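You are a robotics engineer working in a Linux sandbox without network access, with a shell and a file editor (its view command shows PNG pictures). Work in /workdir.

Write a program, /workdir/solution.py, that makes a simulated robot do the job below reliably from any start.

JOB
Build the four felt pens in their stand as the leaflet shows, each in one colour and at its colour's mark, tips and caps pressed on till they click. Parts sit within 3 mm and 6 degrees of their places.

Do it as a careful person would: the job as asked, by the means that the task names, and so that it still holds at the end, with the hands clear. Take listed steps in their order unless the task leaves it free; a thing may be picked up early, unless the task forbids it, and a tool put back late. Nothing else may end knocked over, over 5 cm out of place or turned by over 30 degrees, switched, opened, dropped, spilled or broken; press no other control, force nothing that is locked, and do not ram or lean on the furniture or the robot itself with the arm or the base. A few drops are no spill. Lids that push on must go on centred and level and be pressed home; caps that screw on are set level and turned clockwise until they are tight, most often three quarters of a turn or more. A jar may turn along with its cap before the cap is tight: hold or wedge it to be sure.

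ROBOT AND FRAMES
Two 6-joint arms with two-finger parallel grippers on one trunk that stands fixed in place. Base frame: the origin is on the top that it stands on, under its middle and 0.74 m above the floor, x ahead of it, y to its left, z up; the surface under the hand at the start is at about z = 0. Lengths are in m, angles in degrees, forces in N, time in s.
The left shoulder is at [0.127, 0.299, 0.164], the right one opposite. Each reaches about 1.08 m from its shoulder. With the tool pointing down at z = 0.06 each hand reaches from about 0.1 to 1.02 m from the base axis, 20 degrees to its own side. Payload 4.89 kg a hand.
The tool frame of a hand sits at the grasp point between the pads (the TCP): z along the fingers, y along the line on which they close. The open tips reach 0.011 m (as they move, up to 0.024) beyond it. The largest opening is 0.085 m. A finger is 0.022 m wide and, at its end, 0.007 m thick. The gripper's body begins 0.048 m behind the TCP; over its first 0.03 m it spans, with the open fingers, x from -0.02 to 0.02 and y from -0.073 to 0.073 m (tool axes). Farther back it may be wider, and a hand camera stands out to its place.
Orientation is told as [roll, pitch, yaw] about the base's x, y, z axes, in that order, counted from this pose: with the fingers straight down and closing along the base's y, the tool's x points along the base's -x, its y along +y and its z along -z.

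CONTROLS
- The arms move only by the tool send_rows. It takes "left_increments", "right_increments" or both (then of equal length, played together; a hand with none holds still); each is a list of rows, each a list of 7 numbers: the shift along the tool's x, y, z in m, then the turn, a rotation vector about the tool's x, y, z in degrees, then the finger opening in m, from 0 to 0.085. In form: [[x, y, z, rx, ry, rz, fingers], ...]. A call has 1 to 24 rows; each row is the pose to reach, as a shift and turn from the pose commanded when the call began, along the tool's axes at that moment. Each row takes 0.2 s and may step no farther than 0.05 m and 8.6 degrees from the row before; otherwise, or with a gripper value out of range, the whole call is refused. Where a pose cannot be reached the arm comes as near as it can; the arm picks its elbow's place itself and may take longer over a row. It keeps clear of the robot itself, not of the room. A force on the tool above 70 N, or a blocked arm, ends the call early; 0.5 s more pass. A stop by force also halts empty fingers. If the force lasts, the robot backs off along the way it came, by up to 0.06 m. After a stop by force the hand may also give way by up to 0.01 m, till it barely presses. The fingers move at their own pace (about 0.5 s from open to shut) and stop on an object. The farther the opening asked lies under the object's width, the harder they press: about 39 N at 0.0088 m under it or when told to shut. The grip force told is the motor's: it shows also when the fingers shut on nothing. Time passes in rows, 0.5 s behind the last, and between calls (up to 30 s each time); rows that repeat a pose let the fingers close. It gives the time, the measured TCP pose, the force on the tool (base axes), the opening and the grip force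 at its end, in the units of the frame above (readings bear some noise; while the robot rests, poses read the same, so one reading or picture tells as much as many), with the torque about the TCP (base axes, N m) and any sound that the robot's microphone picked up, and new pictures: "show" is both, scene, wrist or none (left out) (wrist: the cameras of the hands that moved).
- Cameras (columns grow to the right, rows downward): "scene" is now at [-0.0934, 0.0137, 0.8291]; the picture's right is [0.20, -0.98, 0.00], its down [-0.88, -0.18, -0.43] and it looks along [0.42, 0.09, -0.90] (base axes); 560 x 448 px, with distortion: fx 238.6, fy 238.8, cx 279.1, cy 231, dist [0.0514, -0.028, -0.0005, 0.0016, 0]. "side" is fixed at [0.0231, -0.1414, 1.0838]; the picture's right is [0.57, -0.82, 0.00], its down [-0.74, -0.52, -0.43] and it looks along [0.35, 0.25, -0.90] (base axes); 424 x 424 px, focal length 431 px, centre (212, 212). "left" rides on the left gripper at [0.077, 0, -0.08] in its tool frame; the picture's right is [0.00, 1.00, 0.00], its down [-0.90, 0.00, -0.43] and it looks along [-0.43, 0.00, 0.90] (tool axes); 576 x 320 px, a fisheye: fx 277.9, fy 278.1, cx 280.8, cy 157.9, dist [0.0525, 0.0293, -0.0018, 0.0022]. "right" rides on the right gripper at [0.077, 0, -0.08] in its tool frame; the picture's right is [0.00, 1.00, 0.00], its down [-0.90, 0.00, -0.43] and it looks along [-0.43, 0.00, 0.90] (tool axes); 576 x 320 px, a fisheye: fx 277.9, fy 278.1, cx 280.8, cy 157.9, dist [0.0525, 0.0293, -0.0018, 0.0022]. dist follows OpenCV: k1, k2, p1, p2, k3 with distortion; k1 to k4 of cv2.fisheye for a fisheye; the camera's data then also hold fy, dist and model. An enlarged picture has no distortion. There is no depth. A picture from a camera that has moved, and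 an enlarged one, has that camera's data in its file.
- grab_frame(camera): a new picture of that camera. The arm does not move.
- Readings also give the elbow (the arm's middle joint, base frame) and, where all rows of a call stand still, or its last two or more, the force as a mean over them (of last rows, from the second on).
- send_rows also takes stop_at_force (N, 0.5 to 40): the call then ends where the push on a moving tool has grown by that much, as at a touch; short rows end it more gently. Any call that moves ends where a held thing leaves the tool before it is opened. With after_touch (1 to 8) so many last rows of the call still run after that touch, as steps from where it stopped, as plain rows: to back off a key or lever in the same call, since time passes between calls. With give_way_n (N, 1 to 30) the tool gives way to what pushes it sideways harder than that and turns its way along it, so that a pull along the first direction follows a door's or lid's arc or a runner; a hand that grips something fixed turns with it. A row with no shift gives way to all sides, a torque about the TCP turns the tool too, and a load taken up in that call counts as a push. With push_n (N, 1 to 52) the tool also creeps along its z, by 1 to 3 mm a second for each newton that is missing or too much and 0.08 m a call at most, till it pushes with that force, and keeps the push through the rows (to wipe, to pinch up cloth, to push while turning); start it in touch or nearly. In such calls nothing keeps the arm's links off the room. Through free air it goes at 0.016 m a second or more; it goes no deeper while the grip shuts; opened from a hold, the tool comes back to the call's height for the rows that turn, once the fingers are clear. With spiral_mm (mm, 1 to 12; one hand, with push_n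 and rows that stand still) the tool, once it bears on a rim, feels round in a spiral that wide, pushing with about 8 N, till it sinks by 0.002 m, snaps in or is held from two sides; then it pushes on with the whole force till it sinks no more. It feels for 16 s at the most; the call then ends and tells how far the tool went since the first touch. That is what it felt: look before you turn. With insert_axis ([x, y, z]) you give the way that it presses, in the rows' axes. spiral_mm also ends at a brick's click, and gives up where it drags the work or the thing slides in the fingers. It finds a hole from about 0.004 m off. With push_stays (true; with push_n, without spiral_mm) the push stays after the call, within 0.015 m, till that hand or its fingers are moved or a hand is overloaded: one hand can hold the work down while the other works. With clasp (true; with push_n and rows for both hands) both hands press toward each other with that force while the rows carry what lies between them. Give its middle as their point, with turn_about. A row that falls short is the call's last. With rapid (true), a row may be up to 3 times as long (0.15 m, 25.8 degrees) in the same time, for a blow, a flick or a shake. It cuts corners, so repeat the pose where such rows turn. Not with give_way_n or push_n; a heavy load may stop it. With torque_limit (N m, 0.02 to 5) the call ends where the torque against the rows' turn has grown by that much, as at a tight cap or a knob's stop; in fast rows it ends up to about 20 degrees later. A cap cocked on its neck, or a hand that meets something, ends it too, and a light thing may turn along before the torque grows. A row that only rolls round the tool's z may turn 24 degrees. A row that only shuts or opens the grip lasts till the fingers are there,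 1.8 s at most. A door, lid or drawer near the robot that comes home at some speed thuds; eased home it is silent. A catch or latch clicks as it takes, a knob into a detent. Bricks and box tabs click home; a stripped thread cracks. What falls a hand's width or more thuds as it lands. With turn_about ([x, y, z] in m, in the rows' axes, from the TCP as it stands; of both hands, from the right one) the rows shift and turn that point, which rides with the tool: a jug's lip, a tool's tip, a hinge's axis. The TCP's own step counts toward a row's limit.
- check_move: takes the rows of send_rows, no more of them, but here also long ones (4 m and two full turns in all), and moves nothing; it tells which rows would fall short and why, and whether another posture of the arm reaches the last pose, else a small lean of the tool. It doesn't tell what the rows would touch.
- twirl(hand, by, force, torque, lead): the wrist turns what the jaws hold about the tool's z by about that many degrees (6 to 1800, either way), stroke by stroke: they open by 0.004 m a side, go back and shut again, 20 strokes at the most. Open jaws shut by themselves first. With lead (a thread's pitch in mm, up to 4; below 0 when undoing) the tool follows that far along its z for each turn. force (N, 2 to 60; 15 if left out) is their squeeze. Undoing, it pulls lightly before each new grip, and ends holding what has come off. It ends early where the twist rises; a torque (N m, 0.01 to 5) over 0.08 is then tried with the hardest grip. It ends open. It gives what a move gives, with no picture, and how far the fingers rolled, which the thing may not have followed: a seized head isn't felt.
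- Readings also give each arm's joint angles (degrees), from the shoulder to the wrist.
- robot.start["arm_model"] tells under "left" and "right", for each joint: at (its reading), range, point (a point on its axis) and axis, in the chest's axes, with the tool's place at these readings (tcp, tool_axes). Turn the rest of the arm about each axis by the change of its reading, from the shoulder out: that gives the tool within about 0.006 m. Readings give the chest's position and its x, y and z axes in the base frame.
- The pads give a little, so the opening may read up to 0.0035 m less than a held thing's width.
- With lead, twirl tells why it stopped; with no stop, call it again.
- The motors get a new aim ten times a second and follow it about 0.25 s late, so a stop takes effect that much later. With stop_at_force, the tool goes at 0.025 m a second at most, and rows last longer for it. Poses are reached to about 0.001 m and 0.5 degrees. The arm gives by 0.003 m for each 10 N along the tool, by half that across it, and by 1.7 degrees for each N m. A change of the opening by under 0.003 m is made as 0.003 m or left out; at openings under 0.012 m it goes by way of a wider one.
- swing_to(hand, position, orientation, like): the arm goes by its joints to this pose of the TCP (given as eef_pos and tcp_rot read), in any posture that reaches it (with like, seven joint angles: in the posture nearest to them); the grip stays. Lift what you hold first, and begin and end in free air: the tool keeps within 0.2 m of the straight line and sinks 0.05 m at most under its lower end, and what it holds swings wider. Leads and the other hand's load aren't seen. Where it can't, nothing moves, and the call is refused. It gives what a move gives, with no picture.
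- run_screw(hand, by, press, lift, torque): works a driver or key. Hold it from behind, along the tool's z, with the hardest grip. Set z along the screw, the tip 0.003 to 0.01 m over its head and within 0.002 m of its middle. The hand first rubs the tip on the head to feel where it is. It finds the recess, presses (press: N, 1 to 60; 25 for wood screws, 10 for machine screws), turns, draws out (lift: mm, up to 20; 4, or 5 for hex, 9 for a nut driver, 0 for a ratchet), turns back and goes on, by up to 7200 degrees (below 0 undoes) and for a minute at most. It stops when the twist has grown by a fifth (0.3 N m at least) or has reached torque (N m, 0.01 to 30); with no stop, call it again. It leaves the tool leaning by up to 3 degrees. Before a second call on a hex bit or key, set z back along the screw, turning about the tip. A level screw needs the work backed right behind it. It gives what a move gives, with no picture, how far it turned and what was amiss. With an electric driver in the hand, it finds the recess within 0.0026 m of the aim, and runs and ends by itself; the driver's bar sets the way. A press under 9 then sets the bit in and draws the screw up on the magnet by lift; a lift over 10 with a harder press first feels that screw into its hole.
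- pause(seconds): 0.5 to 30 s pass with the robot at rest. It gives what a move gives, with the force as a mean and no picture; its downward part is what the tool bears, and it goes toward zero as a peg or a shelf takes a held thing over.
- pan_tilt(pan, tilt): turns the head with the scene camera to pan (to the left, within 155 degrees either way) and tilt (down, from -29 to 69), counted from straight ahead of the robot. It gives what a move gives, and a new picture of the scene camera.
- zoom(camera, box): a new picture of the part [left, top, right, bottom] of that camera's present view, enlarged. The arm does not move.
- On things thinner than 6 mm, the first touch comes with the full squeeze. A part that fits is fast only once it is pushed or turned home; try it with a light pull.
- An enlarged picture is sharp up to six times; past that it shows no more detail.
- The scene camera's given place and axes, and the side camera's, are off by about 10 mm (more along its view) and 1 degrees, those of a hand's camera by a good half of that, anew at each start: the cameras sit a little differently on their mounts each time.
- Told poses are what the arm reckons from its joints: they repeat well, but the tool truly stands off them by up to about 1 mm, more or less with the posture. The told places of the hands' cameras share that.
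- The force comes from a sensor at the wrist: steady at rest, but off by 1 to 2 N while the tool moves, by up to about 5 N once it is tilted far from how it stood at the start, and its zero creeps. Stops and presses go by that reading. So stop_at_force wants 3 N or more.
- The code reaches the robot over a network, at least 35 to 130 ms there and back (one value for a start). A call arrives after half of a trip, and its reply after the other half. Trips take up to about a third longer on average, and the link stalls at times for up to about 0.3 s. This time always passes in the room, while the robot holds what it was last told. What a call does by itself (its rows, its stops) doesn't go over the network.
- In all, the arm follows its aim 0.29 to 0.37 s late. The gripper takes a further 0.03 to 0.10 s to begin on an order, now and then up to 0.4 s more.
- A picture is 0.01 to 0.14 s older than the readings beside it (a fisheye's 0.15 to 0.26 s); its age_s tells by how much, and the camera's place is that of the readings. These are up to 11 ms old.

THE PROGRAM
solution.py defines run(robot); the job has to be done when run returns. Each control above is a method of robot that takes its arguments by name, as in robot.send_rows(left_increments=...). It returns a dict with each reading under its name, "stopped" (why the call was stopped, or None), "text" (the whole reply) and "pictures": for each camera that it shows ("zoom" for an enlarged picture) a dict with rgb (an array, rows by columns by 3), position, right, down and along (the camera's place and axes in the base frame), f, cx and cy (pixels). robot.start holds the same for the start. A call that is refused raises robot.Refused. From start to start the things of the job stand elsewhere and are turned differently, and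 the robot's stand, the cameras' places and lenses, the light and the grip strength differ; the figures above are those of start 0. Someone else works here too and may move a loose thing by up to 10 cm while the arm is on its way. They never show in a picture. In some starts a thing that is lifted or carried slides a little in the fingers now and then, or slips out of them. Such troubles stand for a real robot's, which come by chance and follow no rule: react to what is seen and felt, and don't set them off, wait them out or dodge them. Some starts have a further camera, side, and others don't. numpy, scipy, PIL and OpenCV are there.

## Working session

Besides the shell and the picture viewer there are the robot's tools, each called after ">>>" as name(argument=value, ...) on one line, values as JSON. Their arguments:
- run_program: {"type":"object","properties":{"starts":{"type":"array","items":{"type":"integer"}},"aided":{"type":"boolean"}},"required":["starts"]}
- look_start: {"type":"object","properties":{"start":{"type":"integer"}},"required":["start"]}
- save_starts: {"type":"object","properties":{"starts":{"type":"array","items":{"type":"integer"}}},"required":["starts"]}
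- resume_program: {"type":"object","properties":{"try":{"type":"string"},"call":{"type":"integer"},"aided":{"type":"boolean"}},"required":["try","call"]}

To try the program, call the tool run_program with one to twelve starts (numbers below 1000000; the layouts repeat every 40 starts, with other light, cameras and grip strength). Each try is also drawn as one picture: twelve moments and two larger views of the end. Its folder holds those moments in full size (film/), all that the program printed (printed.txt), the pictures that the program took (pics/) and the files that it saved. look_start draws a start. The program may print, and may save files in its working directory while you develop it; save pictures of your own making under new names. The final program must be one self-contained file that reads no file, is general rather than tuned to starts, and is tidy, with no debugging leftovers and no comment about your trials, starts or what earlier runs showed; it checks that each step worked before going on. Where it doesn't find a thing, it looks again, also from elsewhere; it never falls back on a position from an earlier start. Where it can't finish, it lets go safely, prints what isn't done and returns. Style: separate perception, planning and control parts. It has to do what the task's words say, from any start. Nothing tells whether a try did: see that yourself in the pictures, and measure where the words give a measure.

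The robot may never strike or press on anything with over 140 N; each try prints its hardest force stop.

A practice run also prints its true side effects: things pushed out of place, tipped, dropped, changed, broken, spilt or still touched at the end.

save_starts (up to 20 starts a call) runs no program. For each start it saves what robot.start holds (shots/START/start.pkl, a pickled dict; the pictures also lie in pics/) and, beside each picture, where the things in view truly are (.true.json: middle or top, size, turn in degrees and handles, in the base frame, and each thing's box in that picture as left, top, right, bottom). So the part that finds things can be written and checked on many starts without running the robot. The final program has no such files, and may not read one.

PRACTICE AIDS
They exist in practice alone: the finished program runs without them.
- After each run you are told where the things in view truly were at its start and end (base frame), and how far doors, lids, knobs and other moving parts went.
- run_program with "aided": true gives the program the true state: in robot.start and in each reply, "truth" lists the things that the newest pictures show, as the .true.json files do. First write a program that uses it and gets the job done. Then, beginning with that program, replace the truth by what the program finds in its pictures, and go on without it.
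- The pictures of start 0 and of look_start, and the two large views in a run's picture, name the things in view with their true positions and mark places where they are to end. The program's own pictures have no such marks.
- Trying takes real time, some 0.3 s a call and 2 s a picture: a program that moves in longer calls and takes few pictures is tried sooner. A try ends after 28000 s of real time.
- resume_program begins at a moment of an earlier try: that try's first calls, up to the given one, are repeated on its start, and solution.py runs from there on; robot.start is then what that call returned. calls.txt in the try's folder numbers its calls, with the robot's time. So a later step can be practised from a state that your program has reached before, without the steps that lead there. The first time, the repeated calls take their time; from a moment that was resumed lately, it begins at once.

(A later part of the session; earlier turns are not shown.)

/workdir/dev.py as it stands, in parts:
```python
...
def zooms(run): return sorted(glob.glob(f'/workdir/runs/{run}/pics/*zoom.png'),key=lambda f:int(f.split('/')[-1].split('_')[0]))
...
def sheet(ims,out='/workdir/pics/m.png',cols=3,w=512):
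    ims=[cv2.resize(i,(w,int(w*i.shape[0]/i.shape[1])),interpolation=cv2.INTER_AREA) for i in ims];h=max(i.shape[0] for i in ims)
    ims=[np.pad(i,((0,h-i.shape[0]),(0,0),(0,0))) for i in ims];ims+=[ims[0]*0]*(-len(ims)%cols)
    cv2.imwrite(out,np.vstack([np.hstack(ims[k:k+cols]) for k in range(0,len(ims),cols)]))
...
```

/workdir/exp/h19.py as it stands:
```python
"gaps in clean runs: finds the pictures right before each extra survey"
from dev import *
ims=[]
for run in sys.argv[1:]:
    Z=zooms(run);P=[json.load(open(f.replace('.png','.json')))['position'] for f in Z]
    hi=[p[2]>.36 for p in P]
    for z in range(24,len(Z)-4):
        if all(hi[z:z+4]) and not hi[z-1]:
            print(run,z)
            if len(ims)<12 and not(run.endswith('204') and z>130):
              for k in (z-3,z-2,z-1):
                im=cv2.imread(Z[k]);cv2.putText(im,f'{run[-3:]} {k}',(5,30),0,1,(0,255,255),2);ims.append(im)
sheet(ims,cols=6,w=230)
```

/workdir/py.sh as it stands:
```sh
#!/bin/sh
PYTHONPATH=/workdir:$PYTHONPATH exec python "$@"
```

View /workdir/pics/m.png

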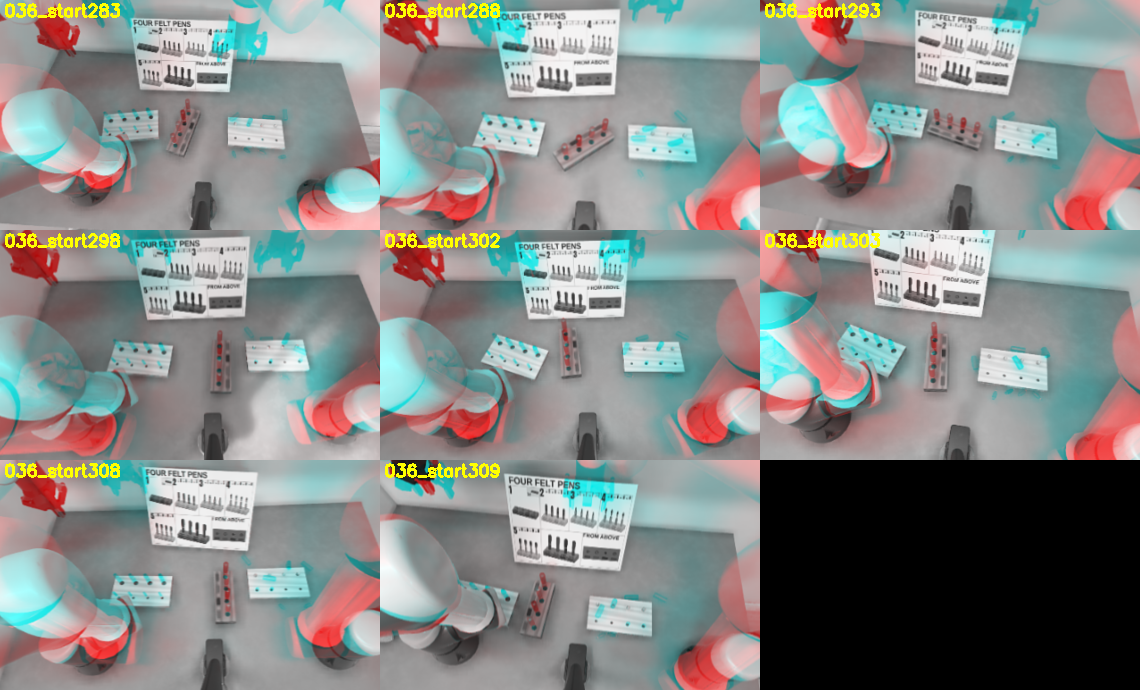

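```bash
cd /workdir && ./py.sh exp/h19.py 036_start283 036_start298 036_start308; cat src/30_perception.py
```

```text
036_start283 65
036_start298 45
036_start298 58
036_start298 83
036_start308 54
# ======================================================================================
# Perception
# ======================================================================================

TABLE_AREA = np.array([[-0.1, -0.75], [0.72, 0.85]])  # corners of the area that is mapped
MAP_CELL = 2 * MM
LEAST_TRUST, FAIR_TRUST, FULL_TRUST = 0.45, 0.65, 0.82


def camera_frame(picture):
    """Where the robot reckons that a picture was taken from."""
    axes = np.array([picture["right"], picture["down"], picture["along"]]).T
    return pose(Rotation.from_matrix(axes).as_matrix(), picture["position"])


class HandCamera:
    """A wrist camera: its fisheye lens, and how it really sits on its mount."""

    def __init__(self, picture):
        self.focal = np.array([picture["f"], picture.get("fy", picture["f"])])
        self.centre = np.array([picture["cx"], picture["cy"]])
        self.distortion = np.array(picture.get("dist", np.zeros(4)))[:4]
        self.size = np.array(picture["rgb"].shape[1::-1])
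        self.correction = np.eye(4)
        self.balance = np.ones(3, np.float32)

    def box_around(self, points):
        """The box to enlarge so as to show these points, given in the camera's axes."""
        off_axis = np.arctan2(norm(points[:, :2]), points[:, 2])[:, None]
        bent = off_axis * (1 + off_axis ** [2, 4, 6, 8] @ self.distortion[:, None])
        pixels = self.centre + self.focal * bent * unit(points[:, :2])
        middle = np.clip((pixels.min(0) + pixels.max(0)) / 2, 20, self.size - 20)
        half = np.clip(np.ptp(pixels, axis=0).max() / 2, 45, 150)
        half = np.minimum(half, np.minimum(middle, self.size - middle))
        return [int(round(value)) for value in (*(middle - half), *(middle + half))]

    def set_balance(self, views):
        """Takes the colour cast from pictures that show mostly the grey table."""
        pixels = np.vstack([view.raw[::6, ::6].reshape(-1, 3) for view in views]) + 1.0
        tints = pixels / pixels.mean(1, keepdims=True)
        usual = tints[norm(tints - np.median(tints, axis=0)) < 0.15]
        self.balance = (1 / np.median(usual, axis=0)).astype(np.float32)

    def balanced(self, raw):
        """A picture without the cast; a channel at its limit is taken to be the brightest."""
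        rgb = raw * self.balance
        return rgb + ramp(raw, 238, 250) * (rgb.max(2, keepdims=True) - rgb)


class View:
    """An enlarged picture of a hand camera; `fingers` are the solids that block its sight."""

    def __init__(self, picture, camera, fingers=()):
        self.picture, self.camera, self.fingers = picture, camera, list(fingers)
        self.raw = np.asarray(picture["rgb"], np.float32)
        self.rgb = cv2.GaussianBlur(camera.balanced(self.raw), (0, 0), 0.7)
        self.told = camera_frame(picture)
        self.frame = self.told @ camera.correction
        self.eye = self.frame[:3, 3]
        self.focal, self.centre = picture["f"], np.array([picture["cx"], picture["cy"]]) - 0.5
        self.size = np.array(self.raw.shape[1::-1])

    def project(self, points, frame=None):
        inner = local(self.frame if frame is None else frame, points)
        return self.centre + self.focal * inner[..., :2] / np.maximum(inner[..., 2:], MM)

    def rays(self, pixels):
        inner = np.c_[(pixels - self.centre) / self.focal, np.ones(len(pixels))]
        return inner @ self.frame[:3, :3].T

    def pixel_size(self, point):
        return max(local(self.frame, point)[2], 0.02) / self.focal

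    def frames(self, points, border=3):
        pixels = self.project(points)
        return ((pixels >= border) & (pixels < self.size - 1 - border)).all(-1)

    def sees(self, points, screens=()):
        seen, solids = self.frames(points), [*self.fingers, *screens]
        if solids and seen.any():
            offsets = np.array([solid.centre for solid in solids]) - self.eye
            ahead = (offsets @ unit(points - self.eye).T).max(1)
            for solid, aside in zip(solids, norm(offsets) ** 2 - ahead ** 2):
                if aside < solid.extent ** 2:
                    seen &= ~solid.hides(self.eye, points)
        return seen

    def sample(self, image, points):
        """The image's values where a two-dimensional array of points appears."""
        pixels = self.project(points).astype(np.float32)
        return cv2.remap(image, pixels, None, cv2.INTER_LINEAR, borderMode=cv2.BORDER_REPLICATE)

    @cached_property
    def likeness(self):
        """For each material, how much each pixel looks like it, from 0 to 1."""
        hue, saturation, value = cv2.split(cv2.cvtColor(self.rgb, cv2.COLOR_RGB2HSV))

        def tinted(middle, spread, dullest=-1.0):
            off = np.abs((hue - middle + 180) % 360 - 180)
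            return (ramp(off, spread + 6, spread) * ramp(saturation, dullest, dullest + 0.15)
                    * ramp(value, 15, 30))

        coloured = tinted(355, 14, 0.3) + tinted(135, 35, 0.08) + tinted(226, 18, 0.25)
        window = int(self.focal * 0.035 / max(self.eye[2], 0.1)) | 1
        dark = ramp(value / (fill_gaps(cv2.blur(value, (5, 5)), window) + 1), 0.75, 0.55)
        yellow = self.rgb[..., :2].mean(2) - self.rgb[..., 2]
        glare = ramp(self.raw[..., :2].mean(2), 232, 246)
        return {"dye": coloured, "plastic": fill_gaps(np.maximum(coloured, dark), window // 5 | 1),
                "wood": np.maximum(ramp(yellow, 12, 28) * tinted(47, 27), 0.8 * glare),
                "paper": self.rgb.min(2) / 255}

    @cached_property
    def shades(self):
        """The picture on a scale on which dark or dull-coloured things stand out as well."""
        return np.dstack([np.sqrt(self.rgb + 10), 3 * self.likeness["dye"]])


def renewed(scans):
    """Each arm's views under its camera's present calibration."""
    return {arm: [View(view.picture, view.camera, view.fingers) for view in views]
            for arm, views in scans.items()}


def fill_gaps(image, width):
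    return cv2.morphologyEx(image, cv2.MORPH_CLOSE, np.ones((width, width), np.uint8))


def find_edges(view, points, tangents, reach):
    """Looks across an outline for the picture's edges.

    Returns for each point the direction across, how far that way the edge lies and how clear
    it is, from 0 to 1.
    """
    across = unit(np.cross(points - view.eye, tangents))
    step = max(view.pixel_size(points.mean(0)) / 2, reach / 30)
    count = int(reach / step) + 4
    offsets = np.arange(-count, count + 1) * step
    lines = points[:, None] + offsets[:, None] * across[:, None]
    colours = sum(view.sample(view.rgb, lines + k * step * tangents[:, None]) for k in (-3, 0, 3))
    shades = np.sqrt(colours / 3 + 10)
    contrast, offsets = norm(shades[:, 4:] - shades[:, :-4]), offsets[3:-3]
    before, here, after = contrast[:, :-2], contrast[:, 1:-1], contrast[:, 2:]
    peaks = (here >= before) & (here > after) & (here > 0.25)
    best = np.argmax(peaks * np.sqrt(here) * np.exp(-0.7 * (offsets / reach) ** 2), axis=1)
    pick = np.arange(len(points)), best
    strength = peaks[pick] * ramp(here[pick], 0.2, 0.7)
    slope = norm(colours[:, 4:] - colours[:, :-4])
    before, here, after = slope[:, :-2][pick], slope[:, 1:-1][pick], slope[:, 2:][pick]
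    between = np.clip(0.5 * (after - before) / np.maximum(2 * here - before - after, 1e-3), -1, 1)
    return across, offsets[best] + between * step, strength


def measure_outline(thing, views, reach, screens):
    """For each view that shows a thing: rows of (point, direction across, miss, found, pixel)."""
    for view in views:
        points, tangents = thing.outline(local(thing.frame, view.eye))
        points, tangents = apply(thing.frame, points), tangents @ thing.frame[:3, :3].T
        seen = view.sees(points, screens)
        if seen.sum() >= 10:
            points, pixel = points[seen], view.pixel_size(points[seen].mean(0))
            edges = find_edges(view, points, tangents[seen], max(reach, 2 * pixel))
            yield np.column_stack([points, *edges, np.full(len(points), pixel)])


def robust_step(slopes, miss, found, pixel, span, stiffness, change):
    """The further change that best explains the misses, with little heed to stray ones."""
    step = np.zeros_like(change)
    for share in (1, 0.5, 0.3, 0.2, 0.2):
        left = (miss - slopes @ step) / np.maximum(share * span, 0.6 * pixel)
        weighted = slopes.T * found / (1 + left ** 2) ** 2 / (1.5 * pixel) ** 2
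        step = np.linalg.solve(weighted @ slopes + stiffness, weighted @ miss - stiffness @ change)
    return step


def outline_support(thing, views, screens):
    """The share of a thing's visible outline that lies on edges; each view may be a bit off."""
    borne_out = [np.zeros(1)]
    for rows in measure_outline(thing, views, 0.6 * MM, screens):
        across, (miss, found, pixel) = rows[:, 3:6], rows[:, 6:].T
        shift = robust_step(across, miss, found, pixel, 0.6 * MM, np.eye(3) / (0.3 * MM) ** 2,
                            np.zeros(3))
        borne_out.append(found * (abs(miss - across @ shift) < np.maximum(0.3 * MM, 0.9 * pixel)))
    return float(np.concatenate(borne_out).mean())


def fit_outline(thing, views, slack, reach=2 * MM, screens=(), about=None):
    """Moves a thing till its outline lies on the edges in the views.

    slack tells how far it may be off: three shifts in mm and three turns in degrees, along
    the axes of the frame `about` (else the base's axes at the thing's middle). Returns the
    moved thing and the support for it, from 0 to 1.
    """
    about = pose(np.eye(3), thing.middle) if about is None else about
    axes, pivot, start = about[:3, :3], about[:3, 3], thing.frame
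    stiffness = np.diag((np.array(slack) * np.repeat([MM, DEG], 3)) ** -2.0)
    change = np.zeros(6)
    for span in (reach, *np.geomspace(reach, 0.5 * MM, 4)):
        rows = np.vstack([np.zeros((0, 9)), *measure_outline(thing, views, span, screens)])
        if len(rows) < 20:
            return thing, 0.0
        levers, across = rows[:, :3] - pivot - axes @ change[:3], rows[:, 3:6]
        slopes = np.c_[across @ axes, np.cross(levers, across) @ axes]
        change += robust_step(slopes, *rows[:, 6:].T, span, stiffness, change)
        frame = shifted(turned(start, turn(axes @ change[3:]), pivot), axes @ change[:3])
        thing = replace(thing, frame=frame)
    return thing, outline_support(thing, views, screens)


def top_map(views, material, height):
    """What the views show of a material on a level plane: (map, seen cells, their points)."""
    rays = [(view.eye, view.rays(view.size * [[0, 0], [0, 1], [1, 0], [1, 1]])) for view in views]
    corners = np.vstack([eye + ray * eye[2] / np.maximum(-ray[:, 2:], 0.1) for eye, ray in rays])
    area = np.clip([corners.min(0)[:2], corners.max(0)[:2]], *TABLE_AREA)
    ticks = [np.arange(low - 0.01, high + 0.01, MAP_CELL) for low, high in area.T]
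    x, y = np.meshgrid(*ticks, indexing="ij")
    points = np.stack([x, y, np.full_like(x, height)], -1)
    seen = [view.frames(points) for view in views]
    total = sum(mask * view.sample(view.likeness[material], points)
                for mask, view in zip(seen, views))
    count = sum(seen)
    return (total / np.maximum(count, 1)).astype(np.float32), count > 0, points


def match_pattern(image, points, pattern, yaws, radius):
    """The best place and yaw of a pattern on a top map, as (frame, contrast)."""
    ticks = np.arange(-int(radius / MAP_CELL), int(radius / MAP_CELL) + 1) * MAP_CELL
    x, y = np.meshgrid(ticks, ticks, indexing="ij")
    best, frame = -np.inf, None
    for yaw in yaws:
        weights = pattern(x * np.cos(yaw) + y * np.sin(yaw), y * np.cos(yaw) - x * np.sin(yaw))
        plus, minus = np.maximum(weights, 0), np.maximum(-weights, 0)
        kernel = (plus / plus.sum() - minus / minus.sum()).astype(np.float32)
        scores = cv2.filter2D(image, -1, kernel, borderType=cv2.BORDER_CONSTANT)
        cell = np.unravel_index(scores.argmax(), scores.shape)
        if scores[cell] > best:
            best, frame = scores[cell], pose(turn(yaw * UP), points[cell] * [1, 1, 0])
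    return frame, float(best)


def refine_block(guess, views):
    """Fits a block to the views from several places along its length, as glare may hide an end."""
    best, to_beat = (guess, 0.0), 0.0
    for slide in np.array([0, -10, 10, -20, 20]) * MM:
        block = replace(guess, frame=shifted(guess.frame, slide * guess.frame[:3, 0]))
        for reach in (8 * MM, 3 * MM):
            block, support = fit_outline(block, views, (8, 8, 8, 0.2, 0.2, 4), reach)
        if support > to_beat:
            best, to_beat = (block, support), support + 0.03
    return best


def find_blocks(kind, views, known=()):
    """Searches the views for wooden blocks of a kind, other than the known ones."""
    wood, seen, points = top_map(views, "wood", kind.size[2])
    wood[~seen] = 0.5
    yaws = np.arange(0, 360 if kind is Stand else 180, 4) * DEG
    known = list(known)
    for _ in range(5):
        for block in known:
            wood[block.solids[0].distance(points * [1, 1, 0]) < 4 * MM] = 0
        frame, contrast = match_pattern(wood - 0.5, points, kind.pattern, yaws, 0.15)
        if contrast < 0.33:
            return
        block = kind(frame)
        known.append(block)
        camera = min(views, key=lambda view: norm(view.eye - block.middle)).camera
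        block, support = refine_block(block, [view for view in views if view.camera is camera])
        if support * np.mean(np.any([view.frames(block.rim) for view in views], axis=0)) > 0.4:
            yield block


def find_stand(views):
    return next(find_blocks(Stand, views), None)


def find_holders(views, stand):
    """The rack and the board, which look alike but for their height; None if not seen."""
    blocks = sorted(itertools.islice(find_blocks(Board, views, [stand]), 2),
                    key=lambda block: block.middle[2])
    rise, rack = Rack.size[2] - Board.size[2], None
    if len(blocks) == 2 or (blocks and blocks[0].frame[2, 3] > rise / 2):
        rack = Rack(shifted(blocks.pop().frame, -rise * UP))
    return rack, blocks[0] if blocks else None


def find_leaflet(views):
    """Finds the sheet by the step to white at its lower edge; it stands beyond the work."""
    points = top_map(views, "paper", 0.0)[2]
    edge = np.zeros(points.shape[:2], np.float32)
    for view in views:
        paper, inside = view.likeness["paper"], points + [5 * MM, 0, 0]
        before, beyond = view.sample(paper, points), view.sample(paper, inside)
        step = ramp(beyond / (before + 0.01), 1.05, 1.2) * ramp(beyond / np.median(paper), 0.9, 1.1)
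        edge = np.maximum(edge, step * (view.frames(inside) & (points[..., 0] > 0.35)))
    frame, contrast = match_pattern(edge, points, Leaflet.pattern, np.arange(-30, 31) * DEG, 0.26)
    return Leaflet(frame) if contrast > 0.3 else None


def find_walls(view):
    """How far the table reaches ahead and to the left, by the step to the brighter walls."""
< truncated lines 306-360 >
..._table]

    solution = least_squares(misses, np.zeros(12), x_scale=MM)
    if np.sqrt(np.mean(solution.fun ** 2)) > 1.2:
        return None
    camera.correction, frame = unpack(solution.x)
    return Stand(frame)


def is_supported(shape, middles, axes, blocks, slack=3 * MM):
    """For many poses of a part: whether it stands on something or lies with both halves on it."""
    heights = np.linspace(0, shape.length, 11)
    under = unit(axes * axes[:, 2:] - UP)[:, None] * shape.radius_at(heights)[:, None]
    belly = middles[:, None] + (heights - shape.length / 2)[:, None] * axes[:, None] + under
    gaps = belly[..., 2] - ground_height(belly, blocks, -2 * MM)
    reach = belly[..., 2] - ground_height(belly, blocks, 3 * MM)
    halves = np.sort([reach[:, :6].min(1), reach[:, 5:].min(1)], axis=0)
    return (gaps.min(1) > -slack) & (np.where(np.abs(axes[:, 2]) > 0.95, *halves) < slack)


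def contour_match(shape, middles, axes, view):
    """For many poses of a part: how much of its rough contour lies near edges of the picture."""
    sight = unit(middles - view.eye)
    side = unit(np.cross(sight, axes))
    ahead, steep = np.cross(side, sight), np.abs((sight * axes).sum(1))[:, None]
    flank = np.sqrt(1 - np.minimum(steep ** 2, 1)) * shape.length / 9
    marks = [(middles + (height - shape.length / 2) * axes + sign * shape.radius_at(height) * side,
              sign * side * flank)
             for height in np.linspace(0.06, 0.9, 9) * shape.length for sign in (-1, 1)]
    for (sign, radius), angle in itertools.product(zip((-1, 1), shape.radii[[2, -3]]),
                                                   np.arange(18, 180, 36) * DEG):
        across, out = np.cos(angle) * side, sign * np.sin(angle) * ahead
        marks.append((middles + sign * shape.length / 2 * axes + radius * (across + steep * out),
                      radius * (steep * across + out)))
    points, normals = (np.stack(half, 1) for half in zip(*marks))
    inner, outer = (points + sign * 1.5 * MM * unit(normals) for sign in (-1, 1))
    contrast = norm(view.sample(view.shades, inner) - view.sample(view.shades, outer))
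    evidence = ramp(contrast, 0.5, 3.5) * (0.3 + 0.7 * view.sample(view.likeness["plastic"], inner))
    return (evidence * norm(normals)).sum(1) / norm(normals).sum(1)


def rough_scores(shape, middles, axes, views):
    """How well many poses of a part match the views; one that stands shows its colour on top."""
    heights = np.linspace(0.15, 0.7, 4) * shape.length
    spine = np.stack([middles + (height - shape.length / 2) * axes
                      for height in heights if not shape.is_white(height)], axis=1)
    standing = np.abs(axes[:, 2]) > 0.95
    spine[standing] = middles[standing, None] + (shape.length / 2 - shape.radius) * UP
    total, count = np.zeros(len(middles)), np.full(len(middles), 0.1)
    for view in views:
        shown = view.frames(spine).all(1) & view.sees(middles)
        filled = shown & (view.sample(view.likeness["plastic"], spine).mean(1) > 0.45)
        if filled.any():
            total[filled] += contour_match(shape, middles[filled], axes[filled], view)
        count += shown
    return total / count


def midway(image, distance):
    """For each cell of a top map: how much there is at this distance on two opposite sides."""
    steps = np.round(distance / MAP_CELL * heading(np.arange(0, 180, 10) * DEG)).astype(int)
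    return np.max([np.minimum(np.roll(image, step, (0, 1)), np.roll(image, -step, (0, 1)))
                   for step in steps[:, :2]], axis=0)


def resting_poses(shape, views, blocks):
    """Batches of middles and axes with which a part would cover plastic in the views.

    It may lie or stand on the table or a block, or lean from there on a higher block.
    """
    ways = [(0, slope) for slope in (0, 12, 22, 32, 44, 58, 90)]
    ways += [(block.size[2], slope) for block in blocks for slope in (0, 9, 90)]
    for top, slope in ways:
        rise, run = np.sin(slope * DEG), np.cos(slope * DEG)
        height = top + rise * shape.length / 2 + run * shape.radius
        above = shape.length / 2 - shape.radius if slope == 90 else 0
        plastic, _, points = top_map(views, "plastic", height + above)
        plastic = cv2.erode(plastic, np.ones((2, 2), np.uint8))
        if shape.is_white(shape.length / 2 + above):
            plastic = np.max([midway(plastic, gap * MM) for gap in (0, 6, 11)], axis=0)
        cells = points[plastic > 0.7] - above * UP
        cells = cells[(ground_height(cells, blocks, -4 * MM) <= top)
                      & (ground_height(cells, blocks, 4 * MM + run * rise * shape.length) >= top)]
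        level = run * heading(np.arange(0, 360, 10) * DEG)
        if slope == 0:
            axes = level
        elif slope == 90:
            axes = np.array([UP, -UP])[shape.radii[[1, -2]] > 0.04 * shape.length]
        else:
            axes = np.vstack([level + rise * UP, level - rise * UP])
            cells = cells[ground_height(cells, blocks, shape.length / 2) > top]
        for batch in np.array_split(cells, len(cells) // 400 + 1):
            yield np.repeat(batch, len(axes), axis=0), np.tile(axes, (len(batch), 1))


def loose_guesses(shape, views, blocks, taken):
    """Distinct poses of parts of a shape outside the taken solids, the most promising first."""
    found = [np.zeros((0, 7))]
    for middles, axes in resting_poses(shape, views, blocks):
        keep = is_supported(shape, middles, axes, blocks)
        if keep.any():
            scores = rough_scores(shape, middles[keep], axes[keep], views)
            found.append(np.c_[scores, middles[keep], axes[keep]][scores > 0.4])
    poses = np.vstack(found)
    for solid in taken:
        poses = poses[solid.distance(poses[:, 1:4]) > 0]
    return best_poses(shape, poses, 2 * shape.radius, 120 * DEG)


def best_poses(shape, poses, spacing, spread):
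    """Parts from rows of (score, middle, axis), best first, each well apart from better ones."""
    while len(poses):
        middle, axis = poses[poses[:, 0].argmax(), 1:].reshape(2, 3)
        yield Part(shape, "", pose(swing(UP, axis), middle - axis * shape.length / 2))
        apart = (norm(poses[:, 1:4] - middle) > spacing) | (poses[:, 4:] @ axis < np.cos(spread))
        poses = poses[apart]


def surface_samples(part, views, screens):
    """The colour and likeness to plastic where a part faces the cameras; its flanks mirror."""
    points, normals = part.shape.surface
    points, normals = apply(part.frame, points), normals @ part.frame[:3, :3].T
    samples = [np.zeros((0, 5))]
    for view in views:
        facing = (unit(view.eye - points) * normals).sum(1)
        values = [view.sample(image, points[None])[0]
                  for image in (view.rgb, view.likeness["plastic"])]
        shown = (facing > 0.3) & view.sees(points, screens)
        samples.append(np.column_stack([facing, *values])[shown])
    samples = np.vstack(samples)
    samples = samples[np.argsort(-samples[:, 0])]
    samples = samples[:max(len(samples) // 3, np.count_nonzero(samples[:, 0] > 0.6))]
    return samples[:, 1:4], samples[:, 4]


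def read_colour(part, views, screens):
    """The name of a part's colour, and how much its surface looks like such a part's, 0 to 1."""
    rgb, plastic = surface_samples(part, views, screens)
    if len(rgb) < 8:
        return "", 0.0
    red, green, blue = np.median(rgb.T / (rgb.sum(1) + 1), axis=1)
    leads = {"red": red - green - 0.17, "green": green - (red + blue) / 2 - 0.033,
             "blue": blue - max(red, green) - 0.055, "black": 0, "": min(red, green) - blue - 0.085}
    colour = max(leads, key=leads.get)
    body = np.median(rgb.min(1)) + (1 if part.upright else 10)
    white = band_brightness(part, views, screens) / body
    filled = ramp(plastic.mean(), 0.2, 0.7 if colour == "black" else 0.5)
    return colour, bool(colour) * filled * (1 + ramp(white, 1.15, 1.5)) / 2


def band_brightness(part, views, screens):
    """How bright a part's white band appears; infinite if no view faces one."""
    normals = heading(np.arange(0, 360, 15) * DEG) @ part.frame[:3, :3].T
    values = []
    for view, band in itertools.product(views, part.shape.bands):
        points = part.at(band.mean()) + part.shape.radius_at(band.mean()) * normals
        facing = (unit(view.eye - points) * normals).sum(1) > min(2.6 * MM / np.ptp(band), 0.85)
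        points = points[facing & view.sees(points, screens)]
        if len(points):
            rings = points + np.linspace(-MM, MM, 5)[:, None, None] * part.axis
            values.extend(view.sample(view.rgb, rings).min(2).max(0))
    return np.median(values) if values else np.inf


def ends_match(cap, views, screens):
    """Tells whether a cap looks hollow at its mouth and not at its top, where views show them."""
    ring = CAP.radius * heading(np.arange(0, 360, 15) * DEG) @ cap.frame[:3, :3].T
    votes = 0.0
    for view, (sign, end) in itertools.product(views, ((-1, cap.at(0)), (1, cap.top))):
        facing = sign * unit(view.eye - end) @ cap.axis
        if facing > 0.25 and view.sees(end[None], screens)[0]:
            colours = view.sample(view.rgb, end + np.array([0.3 * ring, 0.88 * ring]))
            bore, rim = np.median(colours.sum(2), axis=1)
            votes += sign * facing * (bore / (rim + 1) - 0.7)
    return votes >= 0


def refine_part(part, views, blocks, reach=2 * MM):
    """Fits a resting part to the views; returns it, coloured, and a trust from 0 to 1."""
    screens = [block.solids[0] for block in blocks]
    if part.upright:
        slack = (3, 3, 1, 1, 1, 1)
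    else:
        slack = (3, 3, 2, 8, 8, 8) if len(views) > 1 else (3, 3, 0.3, 1, 1, 8)
    part, support = fit_outline(part, views, slack, reach, screens)
    colour, look = read_colour(part, views, screens)
    if part.upright:
        likely = any(slot.shape is part.shape and slot.is_under(part.middle)
                     for block in blocks for slot in block.slots)
    else:
        likely = (is_supported(part.shape, part.middle[None], part.axis[None], blocks)[0]
                  and (part.shape is not CAP or ends_match(part, views, screens)))
    return replace(part, colour=colour), float(support * look * (1 if likely else 0.8))


def surest(*sightings):
    return max(sightings, key=lambda sighting: sighting[1])


def polish(part, trust, views, blocks):
    """Fits a doubtful part anew from poses around it, as its shadow may have misled the fit.

    A cap is also tried end for end, as it looks much the same that way.
    """
    best = part, trust
    if trust < FULL_TRUST and not part.upright:
        shifts = np.array(list(itertools.product(range(-6, 7), range(-6, 7), [0]))) * MM
        spun = [turn(angle * DEG * UP) @ part.axis for angle in range(-15, 16, 5)]
        middles = np.repeat(part.middle + shifts, len(spun), axis=0)
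        axes = np.tile(spun, (len(shifts), 1))
        poses = np.c_[rough_scores(part.shape, middles, axes, views), middles, axes]
        for guess in itertools.islice(best_poses(part.shape, poses, 2.1 * MM, 12 * DEG), 6):
            best = surest(best, refine_part(guess, views, blocks))
    if part.shape is CAP and not part.upright:
        best = surest(best, refine_part(best[0].reverse, views, blocks))
    return best


def fit_held(part, view, tool):
    """Finds a part in the fingers; returns it and the trust in that.

    It is taken to have slid far only if that fits the picture much better.
    """
    about = pose(tool[:3, :3], apply(tool, 0.018 * UP))
    best, to_beat = (part, 0.0), 0.0
    for x, z, tilt in sorted(itertools.product((0, -4, 4), (0, 4, -4, 8, 12), (0, -10, 10)),
                             key=lambda slide: norm(np.array(slide) * [2, 1, 0.6])):
        frame = turned(part.frame, turn(tilt * DEG * tool[:3, 1]), about[:3, 3])
        guess = replace(part, frame=shifted(frame, tool[:3, :3] @ [x, 0, z] * MM))
        found, support = fit_outline(guess, [view], (1, 1, 2, 0.7, 3, 0.7), 2.5 * MM, about=about)
        if support > to_beat:
            best, to_beat = (found, support), support + (0.05 if x or z or tilt else 0.15)
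        if support > 0.7:
            break
    return best


def find_clip(cap, view):
    """The direction of an upright cap's clip, seen from straight above, or None.

    The clip shows as two flanks that mirror each other, and an outer end.
    """
    angles = np.arange(360) * DEG

    def ring(*shares):
        radii = CAP.radius + CAP.clip * np.array(shares)[:, None, None]
        return view.sample(view.shades, cap.at(0.88 * CAP.length) + radii * heading(angles)).mean(0)

    inner, outer = ring(0.35, 0.5, 0.65, 0.8), ring(1.3, 1.5)
    slope = np.roll(inner, -2, axis=0) - np.roll(inner, 2, axis=0)
    flanks = -sum(np.roll(slope, k, axis=0) * np.roll(slope, -k, axis=0) for k in range(7, 14))
    end = norm(np.mean([np.roll(inner - outer, k, axis=0) for k in range(-8, 9)], axis=0))
    scores = np.cbrt(flanks.sum(1) * end)
    return angles[scores.argmax()] if scores.max() > 2.5 else None


def find_parts(shapes, views, blocks, known=(), expected=()):
    """Searches the views for parts that lie about or stand in a holder, the surest first.

    `known` are solids of things that are not to be taken for such parts; `expected` are parts
    where they were last seen.
    """
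    sightings, taken = [], list(known)

    def is_worth_trying(guess):
        tries = sum(part.shape is guess.shape and guess.overlaps(part) for part, _ in sightings)
        return tries < 5 and any(view.frames(np.array([guess.at(0), guess.top])).all()
                                 and view.sees(guess.middle[None], taken)[0] for view in views)

    def try_out(guesses, count):
        for guess in itertools.islice(filter(is_worth_trying, guesses), count):
            part, trust = refine_part(guess, views, blocks)
            if 0.7 * LEAST_TRUST < trust < FULL_TRUST:
                part, trust = surest((part, trust), refine_part(part, views, blocks, 3.5 * MM))
            sightings.append((part, trust))
            taken.extend(part.solids if trust > FULL_TRUST else [])

    slots = [part for block in blocks for part in block.slots]
    try_out([part for part in (*slots, *expected) if part.shape in shapes], None)
    for shape in sorted(shapes, key=lambda each: -each.radius):
        try_out(loose_guesses(shape, views, blocks, taken), 20)
    return distinct([polish(part, trust, views, blocks)
                     for part, trust in distinct(sightings, 0.45 * LEAST_TRUST)], LEAST_TRUST)


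def distinct(sightings, least_trust):
    """Those sightings, the surest first, that are trusted enough and overlap no surer one."""
    kept = []
    for part, trust in sorted(sightings, key=lambda sighting: -sighting[1]):
        if trust > least_trust and not any(part.overlaps(other) for other, _ in kept):
            kept.append((part, trust))
    return kept
```

View /workdir/pics/m.png

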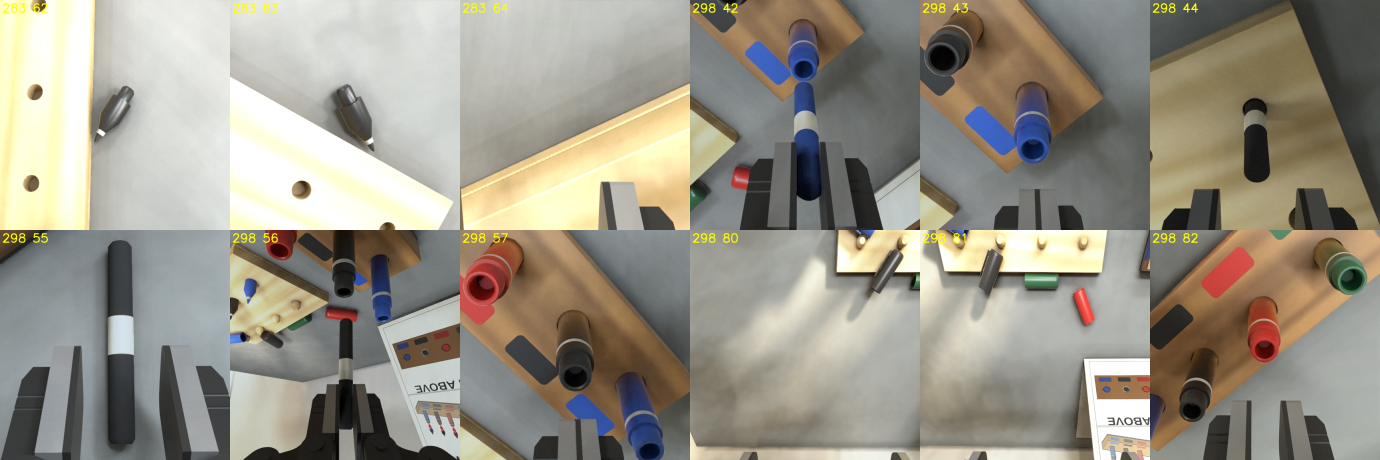

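```bash
cd /workdir && cat > exp/k1.py <<'E'
from dev import *
ims=[]
for run,ks in (('036_start283',range(62,76)),('036_start308',range(49,60))):
    Z=zooms(run)
    for k in ks:
        im=cv2.imread(Z[k]);cv2.putText(im,f'{run[-3:]} {k}',(5,40),0,1.4,(0,200,255),3);ims.append(im)
sheet(ims,cols=7,w=210)
ims=[]
Z=zooms('036_start298')
for k in list(range(5,9))+list(range(58,96)):
    im=cv2.imread(Z[k]);cv2.putText(im,f'{k}',(5,50),0,1.8,(0,200,255),4);ims.append(im)
sheet(ims,out='/workdir/pics/n.png',cols=9,w=170)
E
./py.sh exp/k1.py
```

```text
(no output)
```

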